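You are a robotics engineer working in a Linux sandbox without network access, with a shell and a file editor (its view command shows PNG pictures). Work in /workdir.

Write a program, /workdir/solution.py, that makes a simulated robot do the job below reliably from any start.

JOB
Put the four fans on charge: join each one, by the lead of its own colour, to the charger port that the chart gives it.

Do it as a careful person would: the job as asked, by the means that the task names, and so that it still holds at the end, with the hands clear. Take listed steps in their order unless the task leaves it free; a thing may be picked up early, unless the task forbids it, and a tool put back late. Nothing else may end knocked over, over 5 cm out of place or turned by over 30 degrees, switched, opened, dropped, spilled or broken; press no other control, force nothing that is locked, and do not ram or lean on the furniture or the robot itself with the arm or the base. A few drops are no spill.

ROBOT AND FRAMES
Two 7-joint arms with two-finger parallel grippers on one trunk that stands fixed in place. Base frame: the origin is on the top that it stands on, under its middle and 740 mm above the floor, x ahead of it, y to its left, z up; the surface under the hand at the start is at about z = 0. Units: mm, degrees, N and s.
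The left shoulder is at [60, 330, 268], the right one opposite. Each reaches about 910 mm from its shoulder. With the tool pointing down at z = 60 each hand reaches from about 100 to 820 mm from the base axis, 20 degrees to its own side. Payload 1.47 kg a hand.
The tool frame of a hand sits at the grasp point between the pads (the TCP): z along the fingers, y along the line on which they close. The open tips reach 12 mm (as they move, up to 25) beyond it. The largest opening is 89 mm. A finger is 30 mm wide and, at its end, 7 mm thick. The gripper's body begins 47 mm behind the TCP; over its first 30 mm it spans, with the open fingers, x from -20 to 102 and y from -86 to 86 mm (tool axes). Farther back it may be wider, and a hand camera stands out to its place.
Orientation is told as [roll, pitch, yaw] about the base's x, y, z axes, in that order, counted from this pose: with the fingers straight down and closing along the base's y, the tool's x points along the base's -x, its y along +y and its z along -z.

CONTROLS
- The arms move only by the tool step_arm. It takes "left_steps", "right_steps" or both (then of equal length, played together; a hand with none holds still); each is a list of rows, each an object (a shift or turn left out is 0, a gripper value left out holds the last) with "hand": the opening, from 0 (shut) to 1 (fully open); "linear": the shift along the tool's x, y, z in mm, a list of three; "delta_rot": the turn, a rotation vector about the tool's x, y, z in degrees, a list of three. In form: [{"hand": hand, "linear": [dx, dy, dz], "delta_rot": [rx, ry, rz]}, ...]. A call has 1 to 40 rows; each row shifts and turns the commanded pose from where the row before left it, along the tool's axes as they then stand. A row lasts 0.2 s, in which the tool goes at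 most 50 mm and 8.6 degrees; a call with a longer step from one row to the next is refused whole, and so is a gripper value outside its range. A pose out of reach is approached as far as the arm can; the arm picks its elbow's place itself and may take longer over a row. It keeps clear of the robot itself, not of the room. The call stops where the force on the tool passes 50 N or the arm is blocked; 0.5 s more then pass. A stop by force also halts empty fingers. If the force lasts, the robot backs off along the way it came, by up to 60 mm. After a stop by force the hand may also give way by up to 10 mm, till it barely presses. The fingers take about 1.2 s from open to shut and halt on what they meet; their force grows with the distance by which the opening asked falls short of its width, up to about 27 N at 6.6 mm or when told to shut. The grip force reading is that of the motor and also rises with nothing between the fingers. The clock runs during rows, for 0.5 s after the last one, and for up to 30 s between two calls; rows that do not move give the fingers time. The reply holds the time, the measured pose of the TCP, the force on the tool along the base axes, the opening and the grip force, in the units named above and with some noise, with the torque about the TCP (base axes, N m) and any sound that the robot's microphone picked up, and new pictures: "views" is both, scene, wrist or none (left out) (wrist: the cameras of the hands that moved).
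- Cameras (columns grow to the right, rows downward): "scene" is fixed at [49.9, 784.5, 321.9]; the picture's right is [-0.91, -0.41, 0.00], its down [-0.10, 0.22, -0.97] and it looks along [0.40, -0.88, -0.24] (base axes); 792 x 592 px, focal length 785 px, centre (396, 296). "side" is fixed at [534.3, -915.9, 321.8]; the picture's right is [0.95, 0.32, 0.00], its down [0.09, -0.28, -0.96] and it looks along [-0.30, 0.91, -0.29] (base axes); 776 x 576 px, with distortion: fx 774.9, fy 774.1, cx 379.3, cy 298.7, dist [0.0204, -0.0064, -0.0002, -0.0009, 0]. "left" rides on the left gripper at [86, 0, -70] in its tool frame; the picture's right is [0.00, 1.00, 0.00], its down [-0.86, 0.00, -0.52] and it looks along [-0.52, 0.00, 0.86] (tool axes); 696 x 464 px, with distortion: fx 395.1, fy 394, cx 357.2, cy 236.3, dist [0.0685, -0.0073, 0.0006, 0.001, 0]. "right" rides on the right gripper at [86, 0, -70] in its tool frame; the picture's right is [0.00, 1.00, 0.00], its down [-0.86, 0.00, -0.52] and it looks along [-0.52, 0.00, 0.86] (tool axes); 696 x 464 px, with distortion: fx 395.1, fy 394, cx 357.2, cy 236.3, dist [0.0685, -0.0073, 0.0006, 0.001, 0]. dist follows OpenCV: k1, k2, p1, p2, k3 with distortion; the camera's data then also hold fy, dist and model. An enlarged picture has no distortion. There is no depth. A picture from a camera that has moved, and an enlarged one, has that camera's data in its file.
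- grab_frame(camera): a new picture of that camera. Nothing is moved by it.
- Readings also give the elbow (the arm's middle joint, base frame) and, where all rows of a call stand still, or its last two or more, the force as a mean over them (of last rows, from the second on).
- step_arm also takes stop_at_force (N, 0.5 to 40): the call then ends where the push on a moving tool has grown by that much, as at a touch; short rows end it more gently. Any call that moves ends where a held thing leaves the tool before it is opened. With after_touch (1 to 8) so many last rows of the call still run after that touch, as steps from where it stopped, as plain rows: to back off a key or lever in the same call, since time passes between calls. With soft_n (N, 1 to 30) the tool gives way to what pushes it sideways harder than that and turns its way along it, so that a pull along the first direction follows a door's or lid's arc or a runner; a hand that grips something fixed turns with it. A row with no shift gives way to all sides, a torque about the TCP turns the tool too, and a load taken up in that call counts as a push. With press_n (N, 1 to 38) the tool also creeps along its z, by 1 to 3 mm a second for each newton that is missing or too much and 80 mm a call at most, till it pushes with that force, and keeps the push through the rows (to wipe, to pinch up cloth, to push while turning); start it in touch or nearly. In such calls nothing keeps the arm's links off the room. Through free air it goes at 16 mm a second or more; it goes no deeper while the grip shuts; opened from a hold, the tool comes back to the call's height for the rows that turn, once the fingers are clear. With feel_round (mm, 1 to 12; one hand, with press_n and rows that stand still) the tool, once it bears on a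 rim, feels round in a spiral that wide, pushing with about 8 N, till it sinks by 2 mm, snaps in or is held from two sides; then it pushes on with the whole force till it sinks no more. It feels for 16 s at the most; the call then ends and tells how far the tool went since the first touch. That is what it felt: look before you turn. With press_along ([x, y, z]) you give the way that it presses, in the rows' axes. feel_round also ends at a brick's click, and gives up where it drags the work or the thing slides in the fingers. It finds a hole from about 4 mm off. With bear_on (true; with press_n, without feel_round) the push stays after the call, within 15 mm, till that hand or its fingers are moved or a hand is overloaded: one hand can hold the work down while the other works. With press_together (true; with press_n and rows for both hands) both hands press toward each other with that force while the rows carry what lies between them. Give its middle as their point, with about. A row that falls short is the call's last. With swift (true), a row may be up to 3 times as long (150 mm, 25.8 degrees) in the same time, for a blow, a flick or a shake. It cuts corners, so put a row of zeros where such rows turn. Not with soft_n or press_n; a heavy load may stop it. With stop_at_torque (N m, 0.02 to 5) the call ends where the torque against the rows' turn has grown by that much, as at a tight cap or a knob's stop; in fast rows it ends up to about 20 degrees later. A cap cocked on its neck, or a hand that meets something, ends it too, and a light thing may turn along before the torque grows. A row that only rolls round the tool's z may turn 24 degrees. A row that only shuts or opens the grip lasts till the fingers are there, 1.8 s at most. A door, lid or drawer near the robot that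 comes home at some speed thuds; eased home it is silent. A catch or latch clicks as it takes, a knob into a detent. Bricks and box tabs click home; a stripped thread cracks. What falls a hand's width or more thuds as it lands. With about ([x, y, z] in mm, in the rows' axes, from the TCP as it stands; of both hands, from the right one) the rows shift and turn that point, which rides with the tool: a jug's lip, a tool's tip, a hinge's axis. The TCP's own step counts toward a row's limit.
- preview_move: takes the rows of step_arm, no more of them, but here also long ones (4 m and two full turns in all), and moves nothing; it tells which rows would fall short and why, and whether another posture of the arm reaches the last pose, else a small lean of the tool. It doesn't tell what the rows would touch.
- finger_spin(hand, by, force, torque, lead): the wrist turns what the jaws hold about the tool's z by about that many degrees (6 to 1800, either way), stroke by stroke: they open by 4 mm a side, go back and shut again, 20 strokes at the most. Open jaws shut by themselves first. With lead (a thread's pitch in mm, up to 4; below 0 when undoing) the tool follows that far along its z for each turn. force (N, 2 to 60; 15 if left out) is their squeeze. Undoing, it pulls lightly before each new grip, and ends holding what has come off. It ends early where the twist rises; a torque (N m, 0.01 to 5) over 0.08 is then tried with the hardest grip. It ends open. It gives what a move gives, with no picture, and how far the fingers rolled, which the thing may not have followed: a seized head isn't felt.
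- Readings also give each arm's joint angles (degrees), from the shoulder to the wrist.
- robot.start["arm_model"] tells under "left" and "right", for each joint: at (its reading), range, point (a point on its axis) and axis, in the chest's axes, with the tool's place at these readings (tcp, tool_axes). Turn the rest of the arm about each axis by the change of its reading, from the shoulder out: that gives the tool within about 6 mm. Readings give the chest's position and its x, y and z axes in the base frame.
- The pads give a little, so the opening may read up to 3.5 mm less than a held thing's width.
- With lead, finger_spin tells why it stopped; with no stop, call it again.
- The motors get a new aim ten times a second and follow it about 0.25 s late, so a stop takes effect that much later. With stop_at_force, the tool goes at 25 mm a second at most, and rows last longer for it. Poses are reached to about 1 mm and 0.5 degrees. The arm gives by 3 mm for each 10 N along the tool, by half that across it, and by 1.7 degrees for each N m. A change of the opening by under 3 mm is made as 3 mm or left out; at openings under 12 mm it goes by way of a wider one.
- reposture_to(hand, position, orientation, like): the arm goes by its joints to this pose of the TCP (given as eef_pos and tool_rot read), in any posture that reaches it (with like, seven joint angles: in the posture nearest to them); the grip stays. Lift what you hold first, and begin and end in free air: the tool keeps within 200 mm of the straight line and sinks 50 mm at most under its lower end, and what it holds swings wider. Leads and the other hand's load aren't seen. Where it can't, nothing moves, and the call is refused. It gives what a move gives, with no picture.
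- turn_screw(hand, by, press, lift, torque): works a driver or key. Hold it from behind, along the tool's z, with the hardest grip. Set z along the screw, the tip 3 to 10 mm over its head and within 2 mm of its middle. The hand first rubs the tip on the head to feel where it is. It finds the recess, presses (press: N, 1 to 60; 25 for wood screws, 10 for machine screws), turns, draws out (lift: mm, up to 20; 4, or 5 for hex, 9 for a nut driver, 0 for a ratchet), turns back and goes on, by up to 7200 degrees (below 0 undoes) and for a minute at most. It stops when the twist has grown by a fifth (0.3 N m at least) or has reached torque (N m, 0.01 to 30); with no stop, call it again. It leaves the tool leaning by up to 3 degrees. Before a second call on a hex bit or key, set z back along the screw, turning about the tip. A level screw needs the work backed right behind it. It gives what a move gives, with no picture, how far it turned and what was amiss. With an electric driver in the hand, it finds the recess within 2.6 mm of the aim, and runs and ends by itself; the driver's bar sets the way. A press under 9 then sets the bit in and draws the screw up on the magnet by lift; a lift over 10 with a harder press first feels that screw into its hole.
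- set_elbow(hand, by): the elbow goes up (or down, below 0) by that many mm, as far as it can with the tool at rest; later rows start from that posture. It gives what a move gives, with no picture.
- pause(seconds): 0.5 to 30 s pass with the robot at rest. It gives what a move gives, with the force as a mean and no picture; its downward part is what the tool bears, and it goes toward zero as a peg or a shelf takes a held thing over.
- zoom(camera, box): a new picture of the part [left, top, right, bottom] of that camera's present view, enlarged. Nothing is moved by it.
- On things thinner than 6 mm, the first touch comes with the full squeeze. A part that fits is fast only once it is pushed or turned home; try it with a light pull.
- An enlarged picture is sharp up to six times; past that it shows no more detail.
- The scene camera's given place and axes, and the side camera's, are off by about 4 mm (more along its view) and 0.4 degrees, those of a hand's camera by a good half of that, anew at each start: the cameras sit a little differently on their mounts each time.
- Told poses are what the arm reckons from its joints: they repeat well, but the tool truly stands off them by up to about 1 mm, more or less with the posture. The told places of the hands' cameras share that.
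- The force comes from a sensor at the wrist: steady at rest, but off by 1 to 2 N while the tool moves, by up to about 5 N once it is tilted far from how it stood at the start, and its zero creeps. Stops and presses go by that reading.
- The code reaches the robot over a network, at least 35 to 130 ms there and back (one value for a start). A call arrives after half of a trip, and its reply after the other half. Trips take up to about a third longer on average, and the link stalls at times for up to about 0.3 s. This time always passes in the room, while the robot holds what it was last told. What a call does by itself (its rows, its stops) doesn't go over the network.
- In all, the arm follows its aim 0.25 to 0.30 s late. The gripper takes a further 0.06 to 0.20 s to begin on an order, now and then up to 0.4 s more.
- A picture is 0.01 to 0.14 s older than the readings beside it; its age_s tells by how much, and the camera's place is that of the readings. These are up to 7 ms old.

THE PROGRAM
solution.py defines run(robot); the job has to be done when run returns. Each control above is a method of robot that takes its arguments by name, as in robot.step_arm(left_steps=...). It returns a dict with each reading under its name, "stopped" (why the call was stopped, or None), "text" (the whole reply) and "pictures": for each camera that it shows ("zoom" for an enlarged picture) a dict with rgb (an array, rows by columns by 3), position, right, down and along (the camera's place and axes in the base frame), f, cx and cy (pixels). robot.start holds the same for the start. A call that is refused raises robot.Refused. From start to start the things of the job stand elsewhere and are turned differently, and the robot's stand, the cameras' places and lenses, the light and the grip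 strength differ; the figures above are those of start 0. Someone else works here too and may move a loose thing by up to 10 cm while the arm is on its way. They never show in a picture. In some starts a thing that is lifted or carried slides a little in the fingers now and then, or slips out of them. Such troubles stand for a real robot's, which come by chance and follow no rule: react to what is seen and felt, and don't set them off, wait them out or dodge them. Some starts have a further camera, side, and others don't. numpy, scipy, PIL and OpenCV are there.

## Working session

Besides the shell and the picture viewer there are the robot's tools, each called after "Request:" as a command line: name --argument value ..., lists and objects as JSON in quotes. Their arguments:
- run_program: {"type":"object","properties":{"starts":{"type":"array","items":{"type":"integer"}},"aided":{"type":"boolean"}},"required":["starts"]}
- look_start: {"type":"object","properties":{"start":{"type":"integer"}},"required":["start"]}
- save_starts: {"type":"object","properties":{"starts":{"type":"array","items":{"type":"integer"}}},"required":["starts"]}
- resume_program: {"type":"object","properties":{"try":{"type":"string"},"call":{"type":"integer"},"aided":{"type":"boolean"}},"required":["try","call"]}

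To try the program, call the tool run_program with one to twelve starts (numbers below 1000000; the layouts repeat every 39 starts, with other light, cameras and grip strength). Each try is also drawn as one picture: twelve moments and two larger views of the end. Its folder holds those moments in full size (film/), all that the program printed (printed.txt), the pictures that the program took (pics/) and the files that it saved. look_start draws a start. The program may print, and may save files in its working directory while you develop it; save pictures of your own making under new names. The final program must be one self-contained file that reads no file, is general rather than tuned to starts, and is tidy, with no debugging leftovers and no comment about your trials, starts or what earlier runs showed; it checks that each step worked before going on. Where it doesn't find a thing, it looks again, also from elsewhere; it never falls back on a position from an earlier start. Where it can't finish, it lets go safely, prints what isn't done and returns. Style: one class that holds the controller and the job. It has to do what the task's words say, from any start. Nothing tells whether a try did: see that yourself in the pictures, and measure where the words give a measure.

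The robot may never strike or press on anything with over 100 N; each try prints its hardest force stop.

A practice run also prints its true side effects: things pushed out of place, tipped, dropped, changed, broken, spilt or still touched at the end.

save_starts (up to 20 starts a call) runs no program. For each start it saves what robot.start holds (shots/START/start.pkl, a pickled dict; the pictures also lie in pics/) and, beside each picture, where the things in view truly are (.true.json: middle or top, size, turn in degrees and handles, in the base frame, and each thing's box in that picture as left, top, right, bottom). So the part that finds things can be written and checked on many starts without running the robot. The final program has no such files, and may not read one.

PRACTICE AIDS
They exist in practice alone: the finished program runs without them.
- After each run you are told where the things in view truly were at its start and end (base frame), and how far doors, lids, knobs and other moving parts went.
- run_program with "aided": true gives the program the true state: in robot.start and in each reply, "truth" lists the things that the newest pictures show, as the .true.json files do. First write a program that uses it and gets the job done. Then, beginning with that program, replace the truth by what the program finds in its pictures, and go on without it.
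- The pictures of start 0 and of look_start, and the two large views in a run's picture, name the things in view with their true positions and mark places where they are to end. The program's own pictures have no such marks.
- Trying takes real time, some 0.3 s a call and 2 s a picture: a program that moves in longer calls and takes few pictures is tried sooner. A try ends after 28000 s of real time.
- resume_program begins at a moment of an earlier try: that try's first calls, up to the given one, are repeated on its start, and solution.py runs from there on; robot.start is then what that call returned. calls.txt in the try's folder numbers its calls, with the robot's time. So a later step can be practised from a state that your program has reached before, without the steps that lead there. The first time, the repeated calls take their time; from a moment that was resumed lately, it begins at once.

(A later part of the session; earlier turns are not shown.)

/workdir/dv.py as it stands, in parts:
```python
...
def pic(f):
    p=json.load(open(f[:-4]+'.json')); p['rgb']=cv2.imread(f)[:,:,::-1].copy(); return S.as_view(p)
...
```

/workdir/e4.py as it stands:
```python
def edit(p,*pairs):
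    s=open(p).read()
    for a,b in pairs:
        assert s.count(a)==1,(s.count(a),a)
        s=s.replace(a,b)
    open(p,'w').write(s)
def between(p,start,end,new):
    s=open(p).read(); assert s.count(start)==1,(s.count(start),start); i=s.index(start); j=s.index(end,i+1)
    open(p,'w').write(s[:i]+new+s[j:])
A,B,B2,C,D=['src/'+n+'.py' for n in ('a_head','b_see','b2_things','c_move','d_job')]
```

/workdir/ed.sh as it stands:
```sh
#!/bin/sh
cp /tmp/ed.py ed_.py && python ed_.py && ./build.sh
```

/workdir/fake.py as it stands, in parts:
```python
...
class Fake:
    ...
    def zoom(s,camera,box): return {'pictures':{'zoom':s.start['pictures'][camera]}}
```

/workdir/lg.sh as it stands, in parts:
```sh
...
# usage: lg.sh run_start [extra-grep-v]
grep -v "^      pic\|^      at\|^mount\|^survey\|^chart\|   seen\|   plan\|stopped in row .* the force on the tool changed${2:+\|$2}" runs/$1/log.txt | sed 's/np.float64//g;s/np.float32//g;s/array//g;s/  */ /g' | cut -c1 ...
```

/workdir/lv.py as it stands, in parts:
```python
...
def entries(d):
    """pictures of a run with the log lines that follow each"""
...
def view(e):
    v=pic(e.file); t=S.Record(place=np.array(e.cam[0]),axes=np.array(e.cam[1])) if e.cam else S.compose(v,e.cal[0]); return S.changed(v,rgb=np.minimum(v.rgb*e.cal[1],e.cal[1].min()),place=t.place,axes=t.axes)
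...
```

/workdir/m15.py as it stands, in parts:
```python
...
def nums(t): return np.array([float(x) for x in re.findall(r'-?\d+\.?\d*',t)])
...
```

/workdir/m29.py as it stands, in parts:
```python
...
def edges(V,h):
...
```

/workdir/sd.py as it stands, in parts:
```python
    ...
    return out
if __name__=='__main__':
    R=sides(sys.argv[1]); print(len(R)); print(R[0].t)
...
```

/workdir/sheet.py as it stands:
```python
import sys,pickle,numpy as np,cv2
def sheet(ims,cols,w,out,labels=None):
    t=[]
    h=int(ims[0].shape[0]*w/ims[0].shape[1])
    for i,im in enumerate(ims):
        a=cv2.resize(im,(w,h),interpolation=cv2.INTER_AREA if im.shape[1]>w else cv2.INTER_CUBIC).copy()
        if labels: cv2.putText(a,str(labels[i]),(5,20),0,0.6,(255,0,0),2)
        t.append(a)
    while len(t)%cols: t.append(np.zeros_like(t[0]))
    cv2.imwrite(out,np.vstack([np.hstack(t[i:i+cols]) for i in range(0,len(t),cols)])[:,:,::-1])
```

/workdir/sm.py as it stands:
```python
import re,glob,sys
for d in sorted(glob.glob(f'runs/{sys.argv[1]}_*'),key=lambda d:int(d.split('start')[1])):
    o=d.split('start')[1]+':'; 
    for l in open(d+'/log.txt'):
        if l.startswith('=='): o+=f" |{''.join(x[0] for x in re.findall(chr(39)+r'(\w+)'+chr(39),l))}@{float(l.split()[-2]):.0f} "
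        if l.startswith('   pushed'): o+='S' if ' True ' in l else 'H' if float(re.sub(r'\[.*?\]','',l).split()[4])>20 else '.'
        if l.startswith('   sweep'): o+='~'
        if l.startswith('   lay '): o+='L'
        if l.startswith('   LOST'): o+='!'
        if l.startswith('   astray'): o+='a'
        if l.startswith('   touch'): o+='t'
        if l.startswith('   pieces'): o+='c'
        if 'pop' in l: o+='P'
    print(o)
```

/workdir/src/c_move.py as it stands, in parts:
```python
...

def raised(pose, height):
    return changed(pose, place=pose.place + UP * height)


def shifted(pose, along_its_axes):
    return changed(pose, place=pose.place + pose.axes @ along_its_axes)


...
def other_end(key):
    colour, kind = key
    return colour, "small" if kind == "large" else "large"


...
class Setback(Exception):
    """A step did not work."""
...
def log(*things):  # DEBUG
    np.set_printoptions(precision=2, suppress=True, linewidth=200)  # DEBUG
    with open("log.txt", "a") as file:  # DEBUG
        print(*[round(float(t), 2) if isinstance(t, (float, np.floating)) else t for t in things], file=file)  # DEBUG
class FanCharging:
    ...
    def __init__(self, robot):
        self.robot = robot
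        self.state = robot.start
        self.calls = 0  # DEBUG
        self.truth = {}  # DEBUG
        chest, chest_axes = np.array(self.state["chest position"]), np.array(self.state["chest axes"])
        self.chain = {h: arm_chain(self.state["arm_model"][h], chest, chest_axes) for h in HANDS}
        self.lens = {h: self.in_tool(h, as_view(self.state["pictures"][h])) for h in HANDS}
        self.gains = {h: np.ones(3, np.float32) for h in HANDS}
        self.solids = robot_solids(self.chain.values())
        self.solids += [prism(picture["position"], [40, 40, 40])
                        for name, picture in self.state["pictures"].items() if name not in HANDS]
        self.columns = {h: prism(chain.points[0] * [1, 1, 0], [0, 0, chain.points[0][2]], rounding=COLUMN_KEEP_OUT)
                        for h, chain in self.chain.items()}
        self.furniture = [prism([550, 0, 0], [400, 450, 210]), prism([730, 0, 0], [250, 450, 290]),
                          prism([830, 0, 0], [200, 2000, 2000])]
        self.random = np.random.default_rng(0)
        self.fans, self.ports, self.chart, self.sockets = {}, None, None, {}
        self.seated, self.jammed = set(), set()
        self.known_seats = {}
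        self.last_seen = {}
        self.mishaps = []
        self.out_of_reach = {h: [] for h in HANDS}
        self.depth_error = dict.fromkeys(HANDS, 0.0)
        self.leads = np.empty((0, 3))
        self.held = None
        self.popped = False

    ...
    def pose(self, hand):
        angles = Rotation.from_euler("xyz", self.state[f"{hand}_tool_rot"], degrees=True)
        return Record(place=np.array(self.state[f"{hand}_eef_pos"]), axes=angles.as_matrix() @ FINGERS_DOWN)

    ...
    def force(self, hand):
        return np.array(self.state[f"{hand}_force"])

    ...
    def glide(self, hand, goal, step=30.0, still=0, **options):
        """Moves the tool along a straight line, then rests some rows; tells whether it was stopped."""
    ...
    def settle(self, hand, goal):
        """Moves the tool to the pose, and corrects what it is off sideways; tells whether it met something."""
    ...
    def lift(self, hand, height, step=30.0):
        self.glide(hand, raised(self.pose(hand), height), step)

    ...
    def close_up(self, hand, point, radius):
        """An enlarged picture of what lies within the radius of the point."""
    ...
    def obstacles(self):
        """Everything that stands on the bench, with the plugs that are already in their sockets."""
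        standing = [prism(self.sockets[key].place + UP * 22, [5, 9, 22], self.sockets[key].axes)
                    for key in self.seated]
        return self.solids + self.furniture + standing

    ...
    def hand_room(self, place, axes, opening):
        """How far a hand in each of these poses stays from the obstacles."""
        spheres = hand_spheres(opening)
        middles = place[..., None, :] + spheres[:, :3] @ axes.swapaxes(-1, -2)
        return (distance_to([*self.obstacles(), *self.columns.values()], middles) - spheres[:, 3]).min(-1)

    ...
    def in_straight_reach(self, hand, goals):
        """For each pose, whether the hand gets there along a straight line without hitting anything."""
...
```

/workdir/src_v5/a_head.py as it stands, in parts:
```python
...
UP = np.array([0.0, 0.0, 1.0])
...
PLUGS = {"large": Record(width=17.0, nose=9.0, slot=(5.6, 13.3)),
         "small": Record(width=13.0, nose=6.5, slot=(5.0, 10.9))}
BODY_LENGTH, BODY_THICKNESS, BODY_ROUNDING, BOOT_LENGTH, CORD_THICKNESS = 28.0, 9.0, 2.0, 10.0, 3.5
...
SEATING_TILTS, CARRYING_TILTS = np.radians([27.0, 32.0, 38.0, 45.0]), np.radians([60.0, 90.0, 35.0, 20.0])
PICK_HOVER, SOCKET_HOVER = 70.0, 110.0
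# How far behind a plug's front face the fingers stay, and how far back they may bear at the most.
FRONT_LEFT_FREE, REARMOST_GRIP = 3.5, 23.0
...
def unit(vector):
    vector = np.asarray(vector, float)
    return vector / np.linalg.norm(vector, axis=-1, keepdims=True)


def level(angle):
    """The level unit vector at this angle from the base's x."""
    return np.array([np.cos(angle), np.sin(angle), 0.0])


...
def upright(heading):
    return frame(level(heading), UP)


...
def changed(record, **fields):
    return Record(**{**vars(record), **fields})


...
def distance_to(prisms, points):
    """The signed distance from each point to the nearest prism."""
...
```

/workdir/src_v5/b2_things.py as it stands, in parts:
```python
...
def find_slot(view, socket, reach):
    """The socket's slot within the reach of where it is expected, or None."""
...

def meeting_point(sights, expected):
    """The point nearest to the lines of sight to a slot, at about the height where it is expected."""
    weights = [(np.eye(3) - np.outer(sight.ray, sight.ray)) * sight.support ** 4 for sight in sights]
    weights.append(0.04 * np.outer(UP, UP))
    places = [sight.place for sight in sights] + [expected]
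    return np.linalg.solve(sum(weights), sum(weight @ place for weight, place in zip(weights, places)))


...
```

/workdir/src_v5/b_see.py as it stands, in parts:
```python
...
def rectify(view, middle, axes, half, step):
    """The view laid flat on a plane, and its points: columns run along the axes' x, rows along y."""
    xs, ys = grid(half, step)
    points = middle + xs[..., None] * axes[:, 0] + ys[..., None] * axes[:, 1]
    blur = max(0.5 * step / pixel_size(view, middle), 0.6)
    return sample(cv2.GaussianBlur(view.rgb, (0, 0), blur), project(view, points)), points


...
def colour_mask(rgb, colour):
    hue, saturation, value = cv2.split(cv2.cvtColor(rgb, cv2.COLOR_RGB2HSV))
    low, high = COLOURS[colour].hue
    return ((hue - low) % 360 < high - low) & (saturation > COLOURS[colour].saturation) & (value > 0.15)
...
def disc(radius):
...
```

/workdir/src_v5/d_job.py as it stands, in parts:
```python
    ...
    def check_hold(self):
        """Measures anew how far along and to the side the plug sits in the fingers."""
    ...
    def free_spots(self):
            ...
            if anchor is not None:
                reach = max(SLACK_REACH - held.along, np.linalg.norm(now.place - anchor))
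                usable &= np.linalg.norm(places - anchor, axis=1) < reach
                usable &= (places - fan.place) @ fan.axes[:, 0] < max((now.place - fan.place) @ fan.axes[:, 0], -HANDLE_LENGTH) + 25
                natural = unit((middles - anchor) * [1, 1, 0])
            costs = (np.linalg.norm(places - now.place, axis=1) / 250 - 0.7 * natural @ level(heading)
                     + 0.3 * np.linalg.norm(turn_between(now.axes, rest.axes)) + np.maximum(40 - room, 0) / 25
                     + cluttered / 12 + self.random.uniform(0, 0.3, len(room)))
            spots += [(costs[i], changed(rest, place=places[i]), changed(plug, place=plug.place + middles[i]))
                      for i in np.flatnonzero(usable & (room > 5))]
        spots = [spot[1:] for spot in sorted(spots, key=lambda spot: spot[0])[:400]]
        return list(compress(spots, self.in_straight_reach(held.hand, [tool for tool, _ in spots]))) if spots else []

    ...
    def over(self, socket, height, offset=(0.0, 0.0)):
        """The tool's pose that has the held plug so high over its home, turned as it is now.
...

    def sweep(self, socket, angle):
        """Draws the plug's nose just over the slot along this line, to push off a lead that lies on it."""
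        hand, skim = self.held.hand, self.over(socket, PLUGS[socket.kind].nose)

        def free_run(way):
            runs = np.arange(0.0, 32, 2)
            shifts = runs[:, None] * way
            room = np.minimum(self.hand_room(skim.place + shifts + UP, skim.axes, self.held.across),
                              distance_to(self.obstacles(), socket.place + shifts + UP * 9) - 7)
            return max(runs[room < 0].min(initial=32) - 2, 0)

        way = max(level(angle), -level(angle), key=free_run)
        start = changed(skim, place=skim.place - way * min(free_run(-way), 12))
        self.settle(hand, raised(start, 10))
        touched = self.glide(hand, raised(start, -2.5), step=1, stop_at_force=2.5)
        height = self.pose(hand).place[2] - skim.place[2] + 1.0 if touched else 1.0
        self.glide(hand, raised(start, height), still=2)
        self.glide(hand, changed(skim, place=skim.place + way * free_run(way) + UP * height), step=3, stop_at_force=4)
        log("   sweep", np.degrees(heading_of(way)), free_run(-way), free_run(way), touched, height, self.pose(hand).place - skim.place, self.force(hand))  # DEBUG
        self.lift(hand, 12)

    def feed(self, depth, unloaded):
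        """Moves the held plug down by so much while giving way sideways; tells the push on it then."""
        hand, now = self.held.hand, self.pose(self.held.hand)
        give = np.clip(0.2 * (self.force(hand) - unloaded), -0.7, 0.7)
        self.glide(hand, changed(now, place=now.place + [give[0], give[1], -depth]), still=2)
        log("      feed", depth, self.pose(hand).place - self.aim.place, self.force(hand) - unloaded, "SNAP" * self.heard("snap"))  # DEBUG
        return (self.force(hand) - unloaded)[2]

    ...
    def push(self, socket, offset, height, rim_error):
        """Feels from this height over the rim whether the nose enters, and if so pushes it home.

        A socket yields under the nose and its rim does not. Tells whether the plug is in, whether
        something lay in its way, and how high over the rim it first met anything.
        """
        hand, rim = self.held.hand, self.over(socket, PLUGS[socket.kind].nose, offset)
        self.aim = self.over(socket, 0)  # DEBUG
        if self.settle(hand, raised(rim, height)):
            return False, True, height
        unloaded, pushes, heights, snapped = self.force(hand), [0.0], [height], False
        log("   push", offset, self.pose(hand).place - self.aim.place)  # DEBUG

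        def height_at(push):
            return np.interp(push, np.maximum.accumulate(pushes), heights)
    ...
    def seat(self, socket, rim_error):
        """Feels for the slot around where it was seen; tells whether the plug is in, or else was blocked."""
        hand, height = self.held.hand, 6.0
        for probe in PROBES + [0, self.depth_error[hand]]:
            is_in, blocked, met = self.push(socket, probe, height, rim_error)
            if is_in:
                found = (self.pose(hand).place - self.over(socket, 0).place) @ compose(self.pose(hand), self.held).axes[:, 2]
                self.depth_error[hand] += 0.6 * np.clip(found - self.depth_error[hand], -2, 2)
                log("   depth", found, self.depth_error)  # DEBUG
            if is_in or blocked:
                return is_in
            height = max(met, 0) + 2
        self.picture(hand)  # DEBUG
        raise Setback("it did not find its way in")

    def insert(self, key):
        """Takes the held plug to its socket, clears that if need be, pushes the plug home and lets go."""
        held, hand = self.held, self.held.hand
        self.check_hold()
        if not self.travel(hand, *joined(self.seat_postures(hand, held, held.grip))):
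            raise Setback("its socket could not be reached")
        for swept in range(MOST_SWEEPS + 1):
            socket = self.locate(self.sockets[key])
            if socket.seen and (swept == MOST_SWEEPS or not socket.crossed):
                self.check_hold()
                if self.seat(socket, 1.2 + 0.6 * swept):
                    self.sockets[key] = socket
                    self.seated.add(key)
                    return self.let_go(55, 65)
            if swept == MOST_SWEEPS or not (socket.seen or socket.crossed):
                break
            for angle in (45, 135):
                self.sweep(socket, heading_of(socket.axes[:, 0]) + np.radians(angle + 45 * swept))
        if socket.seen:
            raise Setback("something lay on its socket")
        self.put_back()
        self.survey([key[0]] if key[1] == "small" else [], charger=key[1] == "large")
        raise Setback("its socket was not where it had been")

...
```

View /workdir/v/o.png

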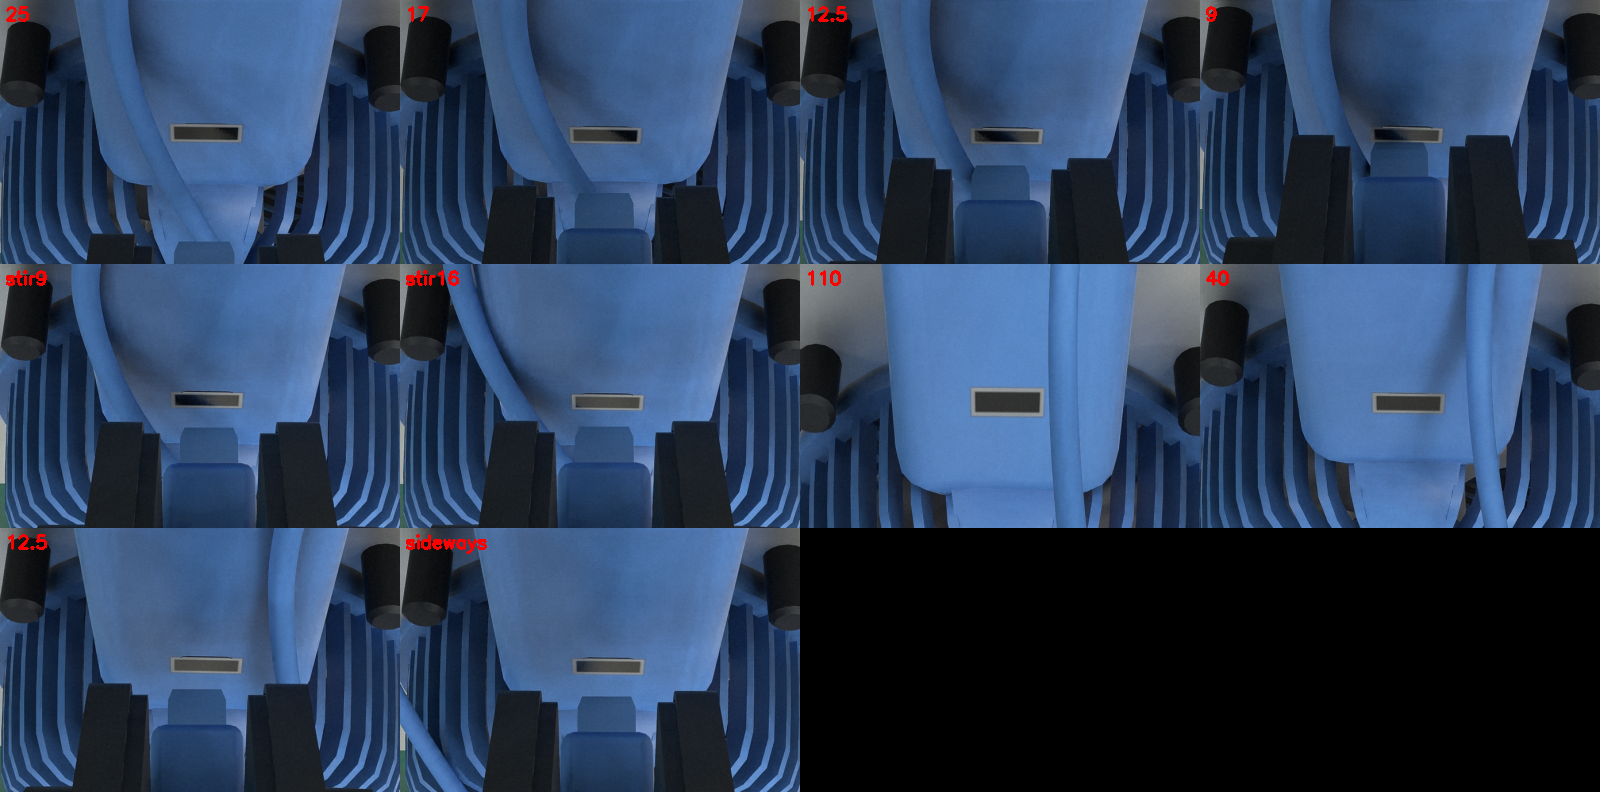

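```bash
cd /workdir; cat > m31.py <<'EOF'
from lv import *
from sheet import sheet
import pickle
def metric(view,socket,show=False):
    step=0.15
    away=S.unit((socket.place-view.place)*[1,1,0])
    flat,_=S.rectify(view,socket.place+away*1.0,socket.axes,(6.5+1.5,9+1.5),step)
    own=S.colour_mask(flat,socket.colour).astype(np.uint8)
    inner=cv2.erode(own,S.disc(1.3/step))>0
    m=int(1.5/step); inner[:m]=inner[-m:]=False; inner[:,:m]=inner[:,-m:]=False
    g=np.log(flat.mean(-1)+0.02)
    def grad(s):
        b=cv2.GaussianBlur(g,(0,0),s/step); return np.stack(np.gradient(b,step))
    e=np.linalg.norm(grad(0.3),axis=0)
    val=np.percentile(e[inner],97) if inner.sum()>200 else 0
    if show: return val,np.hstack([np.clip(flat*255,0,255),np.dstack([np.clip(e*inner*1500,0,255)]*3)]).astype(np.uint8)
    return val
if __name__=='__main__':
    R=[]
    for d in sorted(glob.glob('runs/020_*')+glob.glob('runs/017_*')):
        for e in entries(d):
            if e.key and e.key[1]=='small' and e.lines and e.lines[0].startswith('   slot (array'):
                n=nums(e.lines[0].replace('float64','').replace('float32',''))
                v=view(e); s=S.Record(place=np.array(n[:3]),axes=S.upright(np.radians(n[3])),colour=e.key[0],kind='small')
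                val,im=metric(v,s,True); R.append((val,im,d[5:].replace('start','')+' '+e.file.split('/')[-1][:3]))
    R.sort(key=lambda r:-r[0]); print(len(R),np.round([r[0] for r in R],2))
    sel=R[:84]
    sheet([r[1] for r in sel],12,140,'v/o.png',[f"{r[0]:.2f}" for r in sel])
    for f in sorted(glob.glob('runs/021_start3/pics/*zoom.png'),key=lambda f:int(f.split('/')[-1].split('_')[0]))[-10:]:
        v=pic(f); s=S.find_slot(v,S.Record(place=np.array([431.4,-108.8,42.4]),axes=np.eye(3),colour='blue',kind='small'),8)
        print(f[-12:],s and (round(s.support,2),round(float(metric(v,s)),3)))
EOF
python m31.py
```

```text
258 [0.56 0.56 0.52 0.5  0.49 0.47 0.44 0.42 0.36 0.36 0.34 0.32 0.31 0.3  0.3  0.28 0.25 0.25 0.24 0.23 0.19 0.19 0.19 0.19 0.18 0.18 0.18 0.18 0.17 0.17 0.17 0.16 0.14
 0.13 0.12 0.11 0.1  0.09 0.08 0.07 0.07 0.06 0.05 0.05 0.04 0.03 0.03 0.03 0.03 0.03 0.03 0.03 0.03 0.03 0.03 0.03 0.02 0.02 0.02 0.02 0.02 0.02 0.02 0.02 0.02 0.02
 0.02 0.02 0.02 0.02 0.02 0.02 0.02 0.02 0.02 0.02 0.02 0.02 0.02 0.02 0.02 0.02 0.02 0.02 0.02 0.02 0.02 0.02 0.02 0.02 0.02 0.02 0.02 0.02 0.02 0.02 0.02 0.02 0.02
 0.02 0.02 0.02 0.02 0.02 0.02 0.02 0.02 0.02 0.02 0.02 0.02 0.02 0.02 0.02 0.02 0.02 0.02 0.02 0.02 0.02 0.02 0.02 0.02 0.02 0.02 0.02 0.02 0.02 0.02 0.02 0.02 0.02
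 0.02 0.02 0.02 0.02 0.02 0.02 0.02 0.02 0.02 0.02 0.02 0.02 0.02 0.01 0.01 0.01 0.01 0.01 0.01 0.01 0.01 0.01 0.01 0.01 0.01 0.01 0.01 0.01 0.01 0.01 0.01 0.01 0.01
 0.01 0.01 0.01 0.01 0.01 0.01 0.01 0.01 0.01 0.01 0.01 0.01 0.01 0.01 0.01 0.01 0.01 0.01 0.01 0.01 0.01 0.01 0.01 0.01 0.01 0.01 0.01 0.01 0.01 0.01 0.01 0.01 0.01
 0.01 0.01 0.01 0.01 0.01 0.01 0.01 0.01 0.01 0.01 0.01 0.01 0.01 0.01 0.01 0.01 0.01 0.01 0.01 0.01 0.01 0.01 0.01 0.01 0.01 0.01 0.01 0.01 0.01 0.01 0.01 0.01 0.01
 0.01 0.01 0.01 0.01 0.01 0.01 0.01 0.01 0.01 0.01 0.01 0.01 0.01 0.01 0.01 0.01 0.01 0.01 0.01 0.01 0.01 0.01 0.01 0.01 0.01 0.01 0.  ]
757_zoom.png (np.float64(1.0), 0.122)
760_zoom.png (np.float64(1.0), 0.131)
763_zoom.png (np.float64(1.0), 0.224)
766_zoom.png (np.float64(1.0), 0.471)
770_zoom.png (np.float64(1.0), 0.074)
774_zoom.png (np.float64(1.0), 0.1)
777_zoom.png (np.float64(1.0), 0.194)
780_zoom.png (np.float64(1.0), 0.103)
783_zoom.png (np.float64(1.0), 0.096)
790_zoom.png (np.float64(1.0), 0.037)
```

View /workdir/v/o.png

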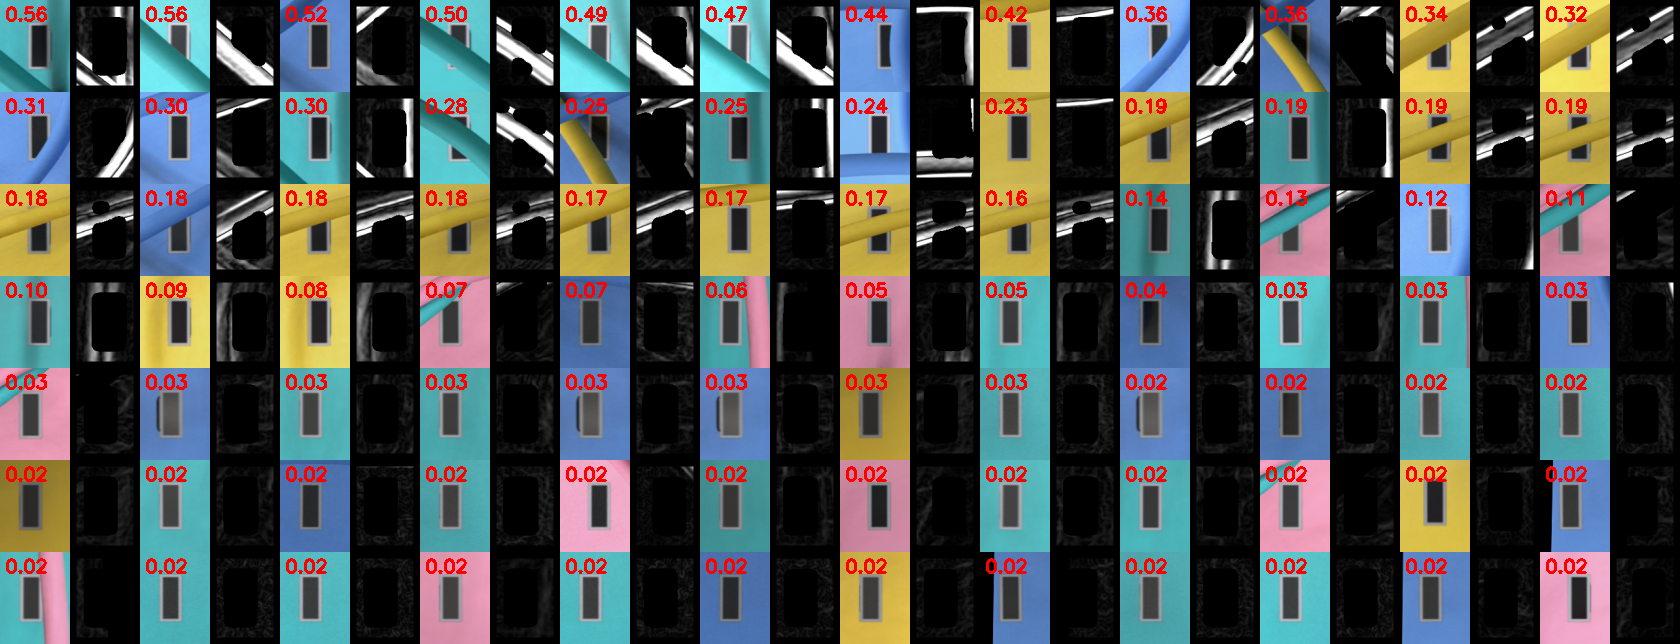

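```bash
cd /workdir; cat > /tmp/ed.py <<'EOF'
from e4 import *
edit(A,
("PICK_HOVER, SOCKET_HOVER = 70.0, 110.0\n","PICK_HOVER, SOCKET_HOVER, NOSE_HOVER = 70.0, 110.0, 6.0\n"))
edit(B2,
('''def meeting_point(''','''def own_lead_lies_on(view, socket):
    """Whether the plug's own lead lies where its body has to come down; on its fan it shows only by its edges."""
    step, half = 0.15, np.array([BODY_THICKNESS + 4, PLUGS[socket.kind].width + 5]) / 2
    flat, _ = rectify(view, socket.place + unit((socket.place - view.place) * [1, 1, 0]), socket.axes, half + 1.3, step)
    own = cv2.erode(np.uint8(colour_mask(flat, socket.colour)), disc(1.3 / step), borderValue=0) > 0
    if socket.kind == "large" or own.mean() < 0.02:
        log("      own", own.mean())  # DEBUG
        return own.mean() > 0.02
    slope = np.hypot(*np.gradient(cv2.GaussianBlur(np.log(flat.mean(-1) + 0.02), (0, 0), 0.3 / step), step))
    log("      own", own.mean(), np.percentile(slope[own], 97))  # DEBUG
    return np.percentile(slope[own], 97) > 0.09


def meeting_point('''))
edit(C,
('''def raised(pose, height):
    return changed(pose, place=pose.place + UP * height)
''','''def moved(pose, shift):
    return changed(pose, place=pose.place + shift)


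def raised(pose, height):
    return moved(pose, UP * height)
'''),
('''    return changed(pose, place=pose.place + pose.axes @ along_its_axes)''','''    return moved(pose, pose.axes @ along_its_axes)'''),
("        self.mishaps = []\n","        self.mishaps, self.balked = [], []\n"))
between(D,'    def sweep(self','    def feed(','''    def nose_over(self, socket, height, offset=(0.0, 0.0)):
        """The tool's pose that has the held plug's nose so high over the socket's rim."""
        return self.over(socket, PLUGS[socket.kind].nose + height, offset)

    def free_run(self, socket, height, way, most):
        """How far this way the nose can go from this height over the slot, as a shift."""
        start, runs = self.nose_over(socket, height), np.arange(0.0, most + 1, 2)
        shifts = runs[:, None] * way
        room = np.minimum(self.hand_room(start.place + shifts, start.axes, self.held.across),
                          distance_to(self.obstacles(), socket.place + shifts + UP * (8 + height)) - 7)
        return way * np.clip(runs[room < 0].min(initial=np.inf) - 2, 0, most)

    def sweep(self, socket, angle):
        """Draws the plug's nose just over the slot along this line, to push off a lead that lies on it."""
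        hand, skim = self.held.hand, self.nose_over(socket, 0)
        run = max((self.free_run(socket, 1, way * level(angle), 30) for way in (1, -1)), key=np.linalg.norm)
        start = moved(skim, self.free_run(socket, 1, -np.sign(run @ level(angle)) * level(angle), 12))
        self.settle(hand, raised(start, 10))
        touched = self.glide(hand, raised(start, -2.5), step=1, stop_at_force=2.5)
        height = self.pose(hand).place[2] - skim.place[2] + 1.0 if touched else 1.0
        self.glide(hand, raised(start, height), still=2)
        self.glide(hand, moved(skim, run + UP * height), step=3, stop_at_force=4)
        log("   sweep", run, touched, height, self.pose(hand).place - skim.place, self.force(hand))  # DEBUG
        self.lift(hand, 12)

    def stir(self, socket):
        """Takes the nose once round the slot, to push away a lead that would be pinched under the plug."""
        hand, skim = self.held.hand, self.nose_over(socket, 1.5)
        runs = [self.free_run(socket, 1.5, socket.axes @ level(angle), 12) for angle in np.radians([90, 180, 270, 0, 90])]
        for shift in [np.zeros(3), *runs, np.zeros(3)]:
            if self.glide(hand, moved(skim, shift), step=3, stop_at_force=4):
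                log("   stir stopped", shift, self.pose(hand).place - skim.place)  # DEBUG
                break
        self.lift(hand, NOSE_HOVER - 1.5)

    def come_down(self, socket):
        """Brings the nose just over the slot; tells whether the plug's own lead has stayed clear of it.

        If that falls on the socket, the plug comes down beside it and then across, so that it trails.
        """
        hand, low = self.held.hand, self.nose_over(socket, NOSE_HOVER)
        key = other_end(self.held.key)
        end = self.sockets[key].place if key in self.seated else self.last_seen.get(key, self.held.as_it_lay.place)
        asides = [self.free_run(socket, NOSE_HOVER + 2, socket.axes @ level(angle), 70)
                  for angle in np.radians([90, -90, 135, -135, 45, -45])]
        asides = sorted((aside for aside in asides if np.linalg.norm(aside) > 25), key=lambda aside: aside @ (socket.place - end))
        for aside in [None, *asides[:4]]:
            if aside is not None:
                beside = moved(low, aside + UP * 2)
                self.glide(hand, self.over(socket, SOCKET_HOVER), stop_at_force=10)
                if not self.in_straight_reach(hand, [beside])[0]:
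                    continue
                log("   aside", aside)  # DEBUG
                if self.glide(hand, moved(self.over(socket, SOCKET_HOVER), aside), stop_at_force=6) or self.glide(hand, beside, stop_at_force=6):
                    continue
            self.settle(hand, low)
            if socket.kind == "small":
                self.stir(socket)
                self.settle(hand, low)
            if not own_lead_lies_on(self.close_up(hand, socket.place, 20), socket):
                return True
        return False

''')
edit(D,
("hand, rim = self.held.hand, self.over(socket, PLUGS[socket.kind].nose, offset)","hand, rim = self.held.hand, self.nose_over(socket, 0, offset)"),
("hand, height = self.held.hand, 6.0","hand, height = self.held.hand, NOSE_HOVER"),
("self.glide(hand, changed(now, place=now.place + [give[0], give[1], -depth]), still=2)","self.glide(hand, moved(now, [give[0], give[1], -depth]), still=2)"),
("changed(plug, place=plug.place + middles[i]))","moved(plug, middles[i]))"),
('''                self.check_hold()
                if self.seat(''','''                self.check_hold()
                if self.balked.count(key) < 2 and not self.come_down(socket):
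                    self.balked.append(key)
                    raise Setback("its own lead kept falling on its socket")
                if self.seat('''))
EOF
./ed.sh; sed -i "s/        if l.startswith('   lay '): o+='L'/        if l.startswith('   lay '): o+='L'\n        if l.startswith('   aside'): o+='>'\n        if l.startswith('   stir'): o+='x'/" sm.py; grep -n "def insert" -A32 src/d_job.py
```

```text
531:    def insert(self, key):
532-        """Takes the held plug to its socket, clears that if need be, pushes the plug home and lets go."""
533-        held, hand = self.held, self.held.hand
534-        self.check_hold()
535-        if not self.travel(hand, *joined(self.seat_postures(hand, held, held.grip))):
536-            raise Setback("its socket could not be reached")
537-        for swept in range(MOST_SWEEPS + 1):
538-            socket = self.locate(self.sockets[key])
539-            if socket.seen and (swept == MOST_SWEEPS or not socket.crossed):
540-                self.check_hold()
541-                if self.balked.count(key) < 2 and not self.come_down(socket):
542-                    self.balked.append(key)
543-                    raise Setback("its own lead kept falling on its socket")
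544-                if self.seat(socket, 1.2 + 0.6 * swept):
545-                    self.sockets[key] = socket
546-                    self.seated.add(key)
547-                    return self.let_go(55, 65)
548-            if swept == MOST_SWEEPS or not (socket.seen or socket.crossed):
549-                break
550-            for angle in (45, 135):
551-                self.sweep(socket, heading_of(socket.axes[:, 0]) + np.radians(angle + 45 * swept))
552-        if socket.seen:
553-            raise Setback("something lay on its socket")
554-        self.put_back()
555-        self.survey([key[0]] if key[1] == "small" else [], charger=key[1] == "large")
556-        raise Setback("its socket was not where it had been")
557-
558-    def put_back(self):
559-        """Takes the held plug back to where it was picked, and lays it down near there."""
560-        hand = self.held.hand
561-        self.lift(hand, max(170 - self.pose(hand).place[2], 0))
562-        self.travel(hand, self.held.posture[None], np.zeros(1))
563-        self.lay_down()
```

```bash
cd /workdir; for s in 2 6 13 22 10; do echo "--- $s"; grep -h "^==\|pushed\|depth\|tight\|socket" runs/020_start$s/log.txt | sed 's/np.float64//g;s/array//g;s/  */ /g' | cut -c1-130 > /tmp/l$s; done; head -18 /tmp/l2; echo; grep -A16 "== ('blue', 'small')" /tmp/l6 | tail -15; echo; grep -A12 "== ('yellow', 'small')" /tmp/l13 | head -11; echo;  grep -A12 "== ('yellow', 'large')" /tmp/l22 | tail -12 | head -11; grep -h "^mount" runs/020_start2/log.txt
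```

```text
--- 2
--- 6
--- 13
--- 22
--- 10
== ('pink', 'small') 27 40.4 13.05
 tight [ 0.05 -0.18 -0.01] 0.61 (([-16.07, 0.7 , -0.51]), 92)
 socket [432.6 208.24 42.93] False
 tight [0.29 0.01 0. ] 0.65 (([-15.38, 0.72, -0.24]), 11)
 pushed [0. 0.] False -1.31 0.1 7.3 -1.41 [-0.87 -0.28 8.19] -0.1
 pushed [0. 1.2] False -1.16 0.15 8.5 -1.31 [0.73 0.12 8.49] 0.1
 pushed [ 0. -1.2] False -1.21 0.1 7.2 -1.31 [-1.17 -0.08 8.49] -0.2
 pushed [0. 2.4] False -1.05 0.09 7.6 -1.11 [2.13 0.12 8.09] 0.2
 pushed [ 0. -2.4] False -1.69 0.09 7.6 -1.81 [-2.67 0.02 8.09] -0.2
 pushed [1.1 0.6] False -1.19 0.12 7.7 -1.31 [0.23 1.52 9.09] -0.2
 pushed [-1.1 -0.6] False -0.86 0.34 8.2 -1.41 [-0.07 -1.08 8.39] -0.1
 pushed [ 1.1 -0.6] False -1.26 0.04 7.4 -1.31 [-0.47 1.12 7.79] 0.1
 pushed [-1.1 0.6] False -1.04 0.07 8.3 -1.11 [ 0.53 -1.28 8.39] 0.1
 pushed [0. 3.6] False -1.11 0.1 7.5 -1.21 [ 4.23 -0.18 8.49] -0.2
 pushed [ 0. -3.6] True -0.95 1.54 16.9 -7.71 [-4.17 0.22 -1.01] 0.2
 depth -4.16 {'left': (-1.2), 'right': 0.0}
== ('pink', 'large') 205 281.1 19.51
 tight [ 0.08 -0.17 -0.01] 0.57 (([-14.35, 0.32, 0.05]), 90)

 socket [ 431.32 -108.92 42.25] False
 tight [ 0.03 -0.2 0.01] 0.71 (([-16.44, 0.4 , 0.45]), 2)
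 pushed [ 0. -0.44] False -0.21 0.99 10.1 -1.3 [-0.08 0.11 8.7 ] -0.2
 pushed [0. 0.76] False -0.47 0.55 10.3 -1.2 [-0.78 -0.39 7.6 ] -0.1
 pushed [ 0. -1.64] False -0.39 0.2 7.2 -0.6 [0.52 0.41 8.8 ] -0.1
 pushed [0. 1.96] False -0.26 0.17 9.6 -0.5 [-3.08 -0.29 8.3 ] 0.1
 pushed [ 0. -2.84] False -0.22 0.38 9.7 -0.6 [2.52 0.41 9.4 ] -0.1
 pushed [1.1 0.16] False -0.24 0.15 7.3 -0.4 [-0.58 -1.79 8.6 ] 0.1
 pushed [-1.1 -1.04] True -0.15 1.29 13.8 -6.1 [0.42 0.01 0.6 ] 0.3
 depth -0.42 {'left': (-1.224803958853198), 'right': (-0.42870653017854377)}
== ('blue', 'large') 622 891.5 78.47
 tight [0. 0.01 0.01] 0.73 (([-14.58, -0.27, 0.07]), 90)
 socket [272.98 32.04 30.1 ] False
 tight [0.08 0.01 0.02] 0.66 (([-14.79, 0.35, 0.15]), 1)
 pushed [ 0. -0.43] False -0.99 0.25 7.9 -1.24 [-1.97 0.06 10.86] -0.1

== ('yellow', 'small') 339 505.0 44.52
 tight [-0.16 0.12 -0.01] 0.6 (([-15.89, -0.44, -0.05]), 90)
 socket [380.7 -53.11 42.51] False
 tight [-0.08 -0.04 -0.02] 0.53 (([-16.6 , 0.2 , -0.32]), 0)
 pushed [0. 0.] False -0.5 0.14 7.4 -0.65 [-0.18 -0.61 8.45] 0.3
 pushed [0. 1.2] False -0.42 0.31 7.7 -0.75 [-1.28 -0.61 7.95] 0.1
 pushed [ 0. -1.2] False -0.29 0.28 7.9 -0.65 [ 1.22 -0.31 7.75] 0.1
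 pushed [0. 2.4] False -0.58 0.13 8.2 -0.75 [-3.18 -0.31 8.35] -0.1
 pushed [ 0. -2.4] True -0.31 1.53 15.0 -7.75 [ 1.32 -1.11 -0.15] -0.5
 depth -1.3 {'left': (0.32408281798091587), 'right': (-0.7826101317557216)}
== ('yellow', 'large') 433 627.6 52.57

 tight [ 0.6 0.07 -0.02] 0.71 (([-14.43, -0.16, 0.34]), 91)
 socket [ 271.89 -139.8 30.17] False
 tight [ 0.27 0.14 -0.01] 0.61 (([-15.1 , 0.51, -0.45]), 5)
 pushed [0. 0.88] False -0.64 0.09 9.2 -0.72 [-0.06 0.5 11.58] -0.1
 pushed [0. 2.08] False -0.62 0.09 7.2 -0.72 [-0.96 1.7 10.38] 0.2
 pushed [ 0. -0.32] False -1.02 0.42 9.7 -1.52 [-0.16 -1.6 11.98] -0.3
 pushed [0. 3.28] False -0.58 0.04 9.2 -0.62 [ 0.64 2.8 11.38] -0.2
 pushed [ 0. -1.52] True -0.82 2.52 14.7 -8.52 [-0.36 -1.6 0.68] -1.3
 depth -1.59 {'left': (0.5797773646897224), 'right': (-0.3179555914455481)}
== ('blue', 'small') 372 505.9 55.19
 tight [ 0.71 -0.02 -0.01] 0.55 (([-15.76, -0.07, -0.01]), 90)
mount left [ 87.56  -1.51 -69.7 ] [-24.65 -24.38  87.87] [1.03 1.   1.  ]
mount right [ 84.69   0.22 -69.79] [-24.46 -24.48  87.46] [1.02 1.   1.02]
```

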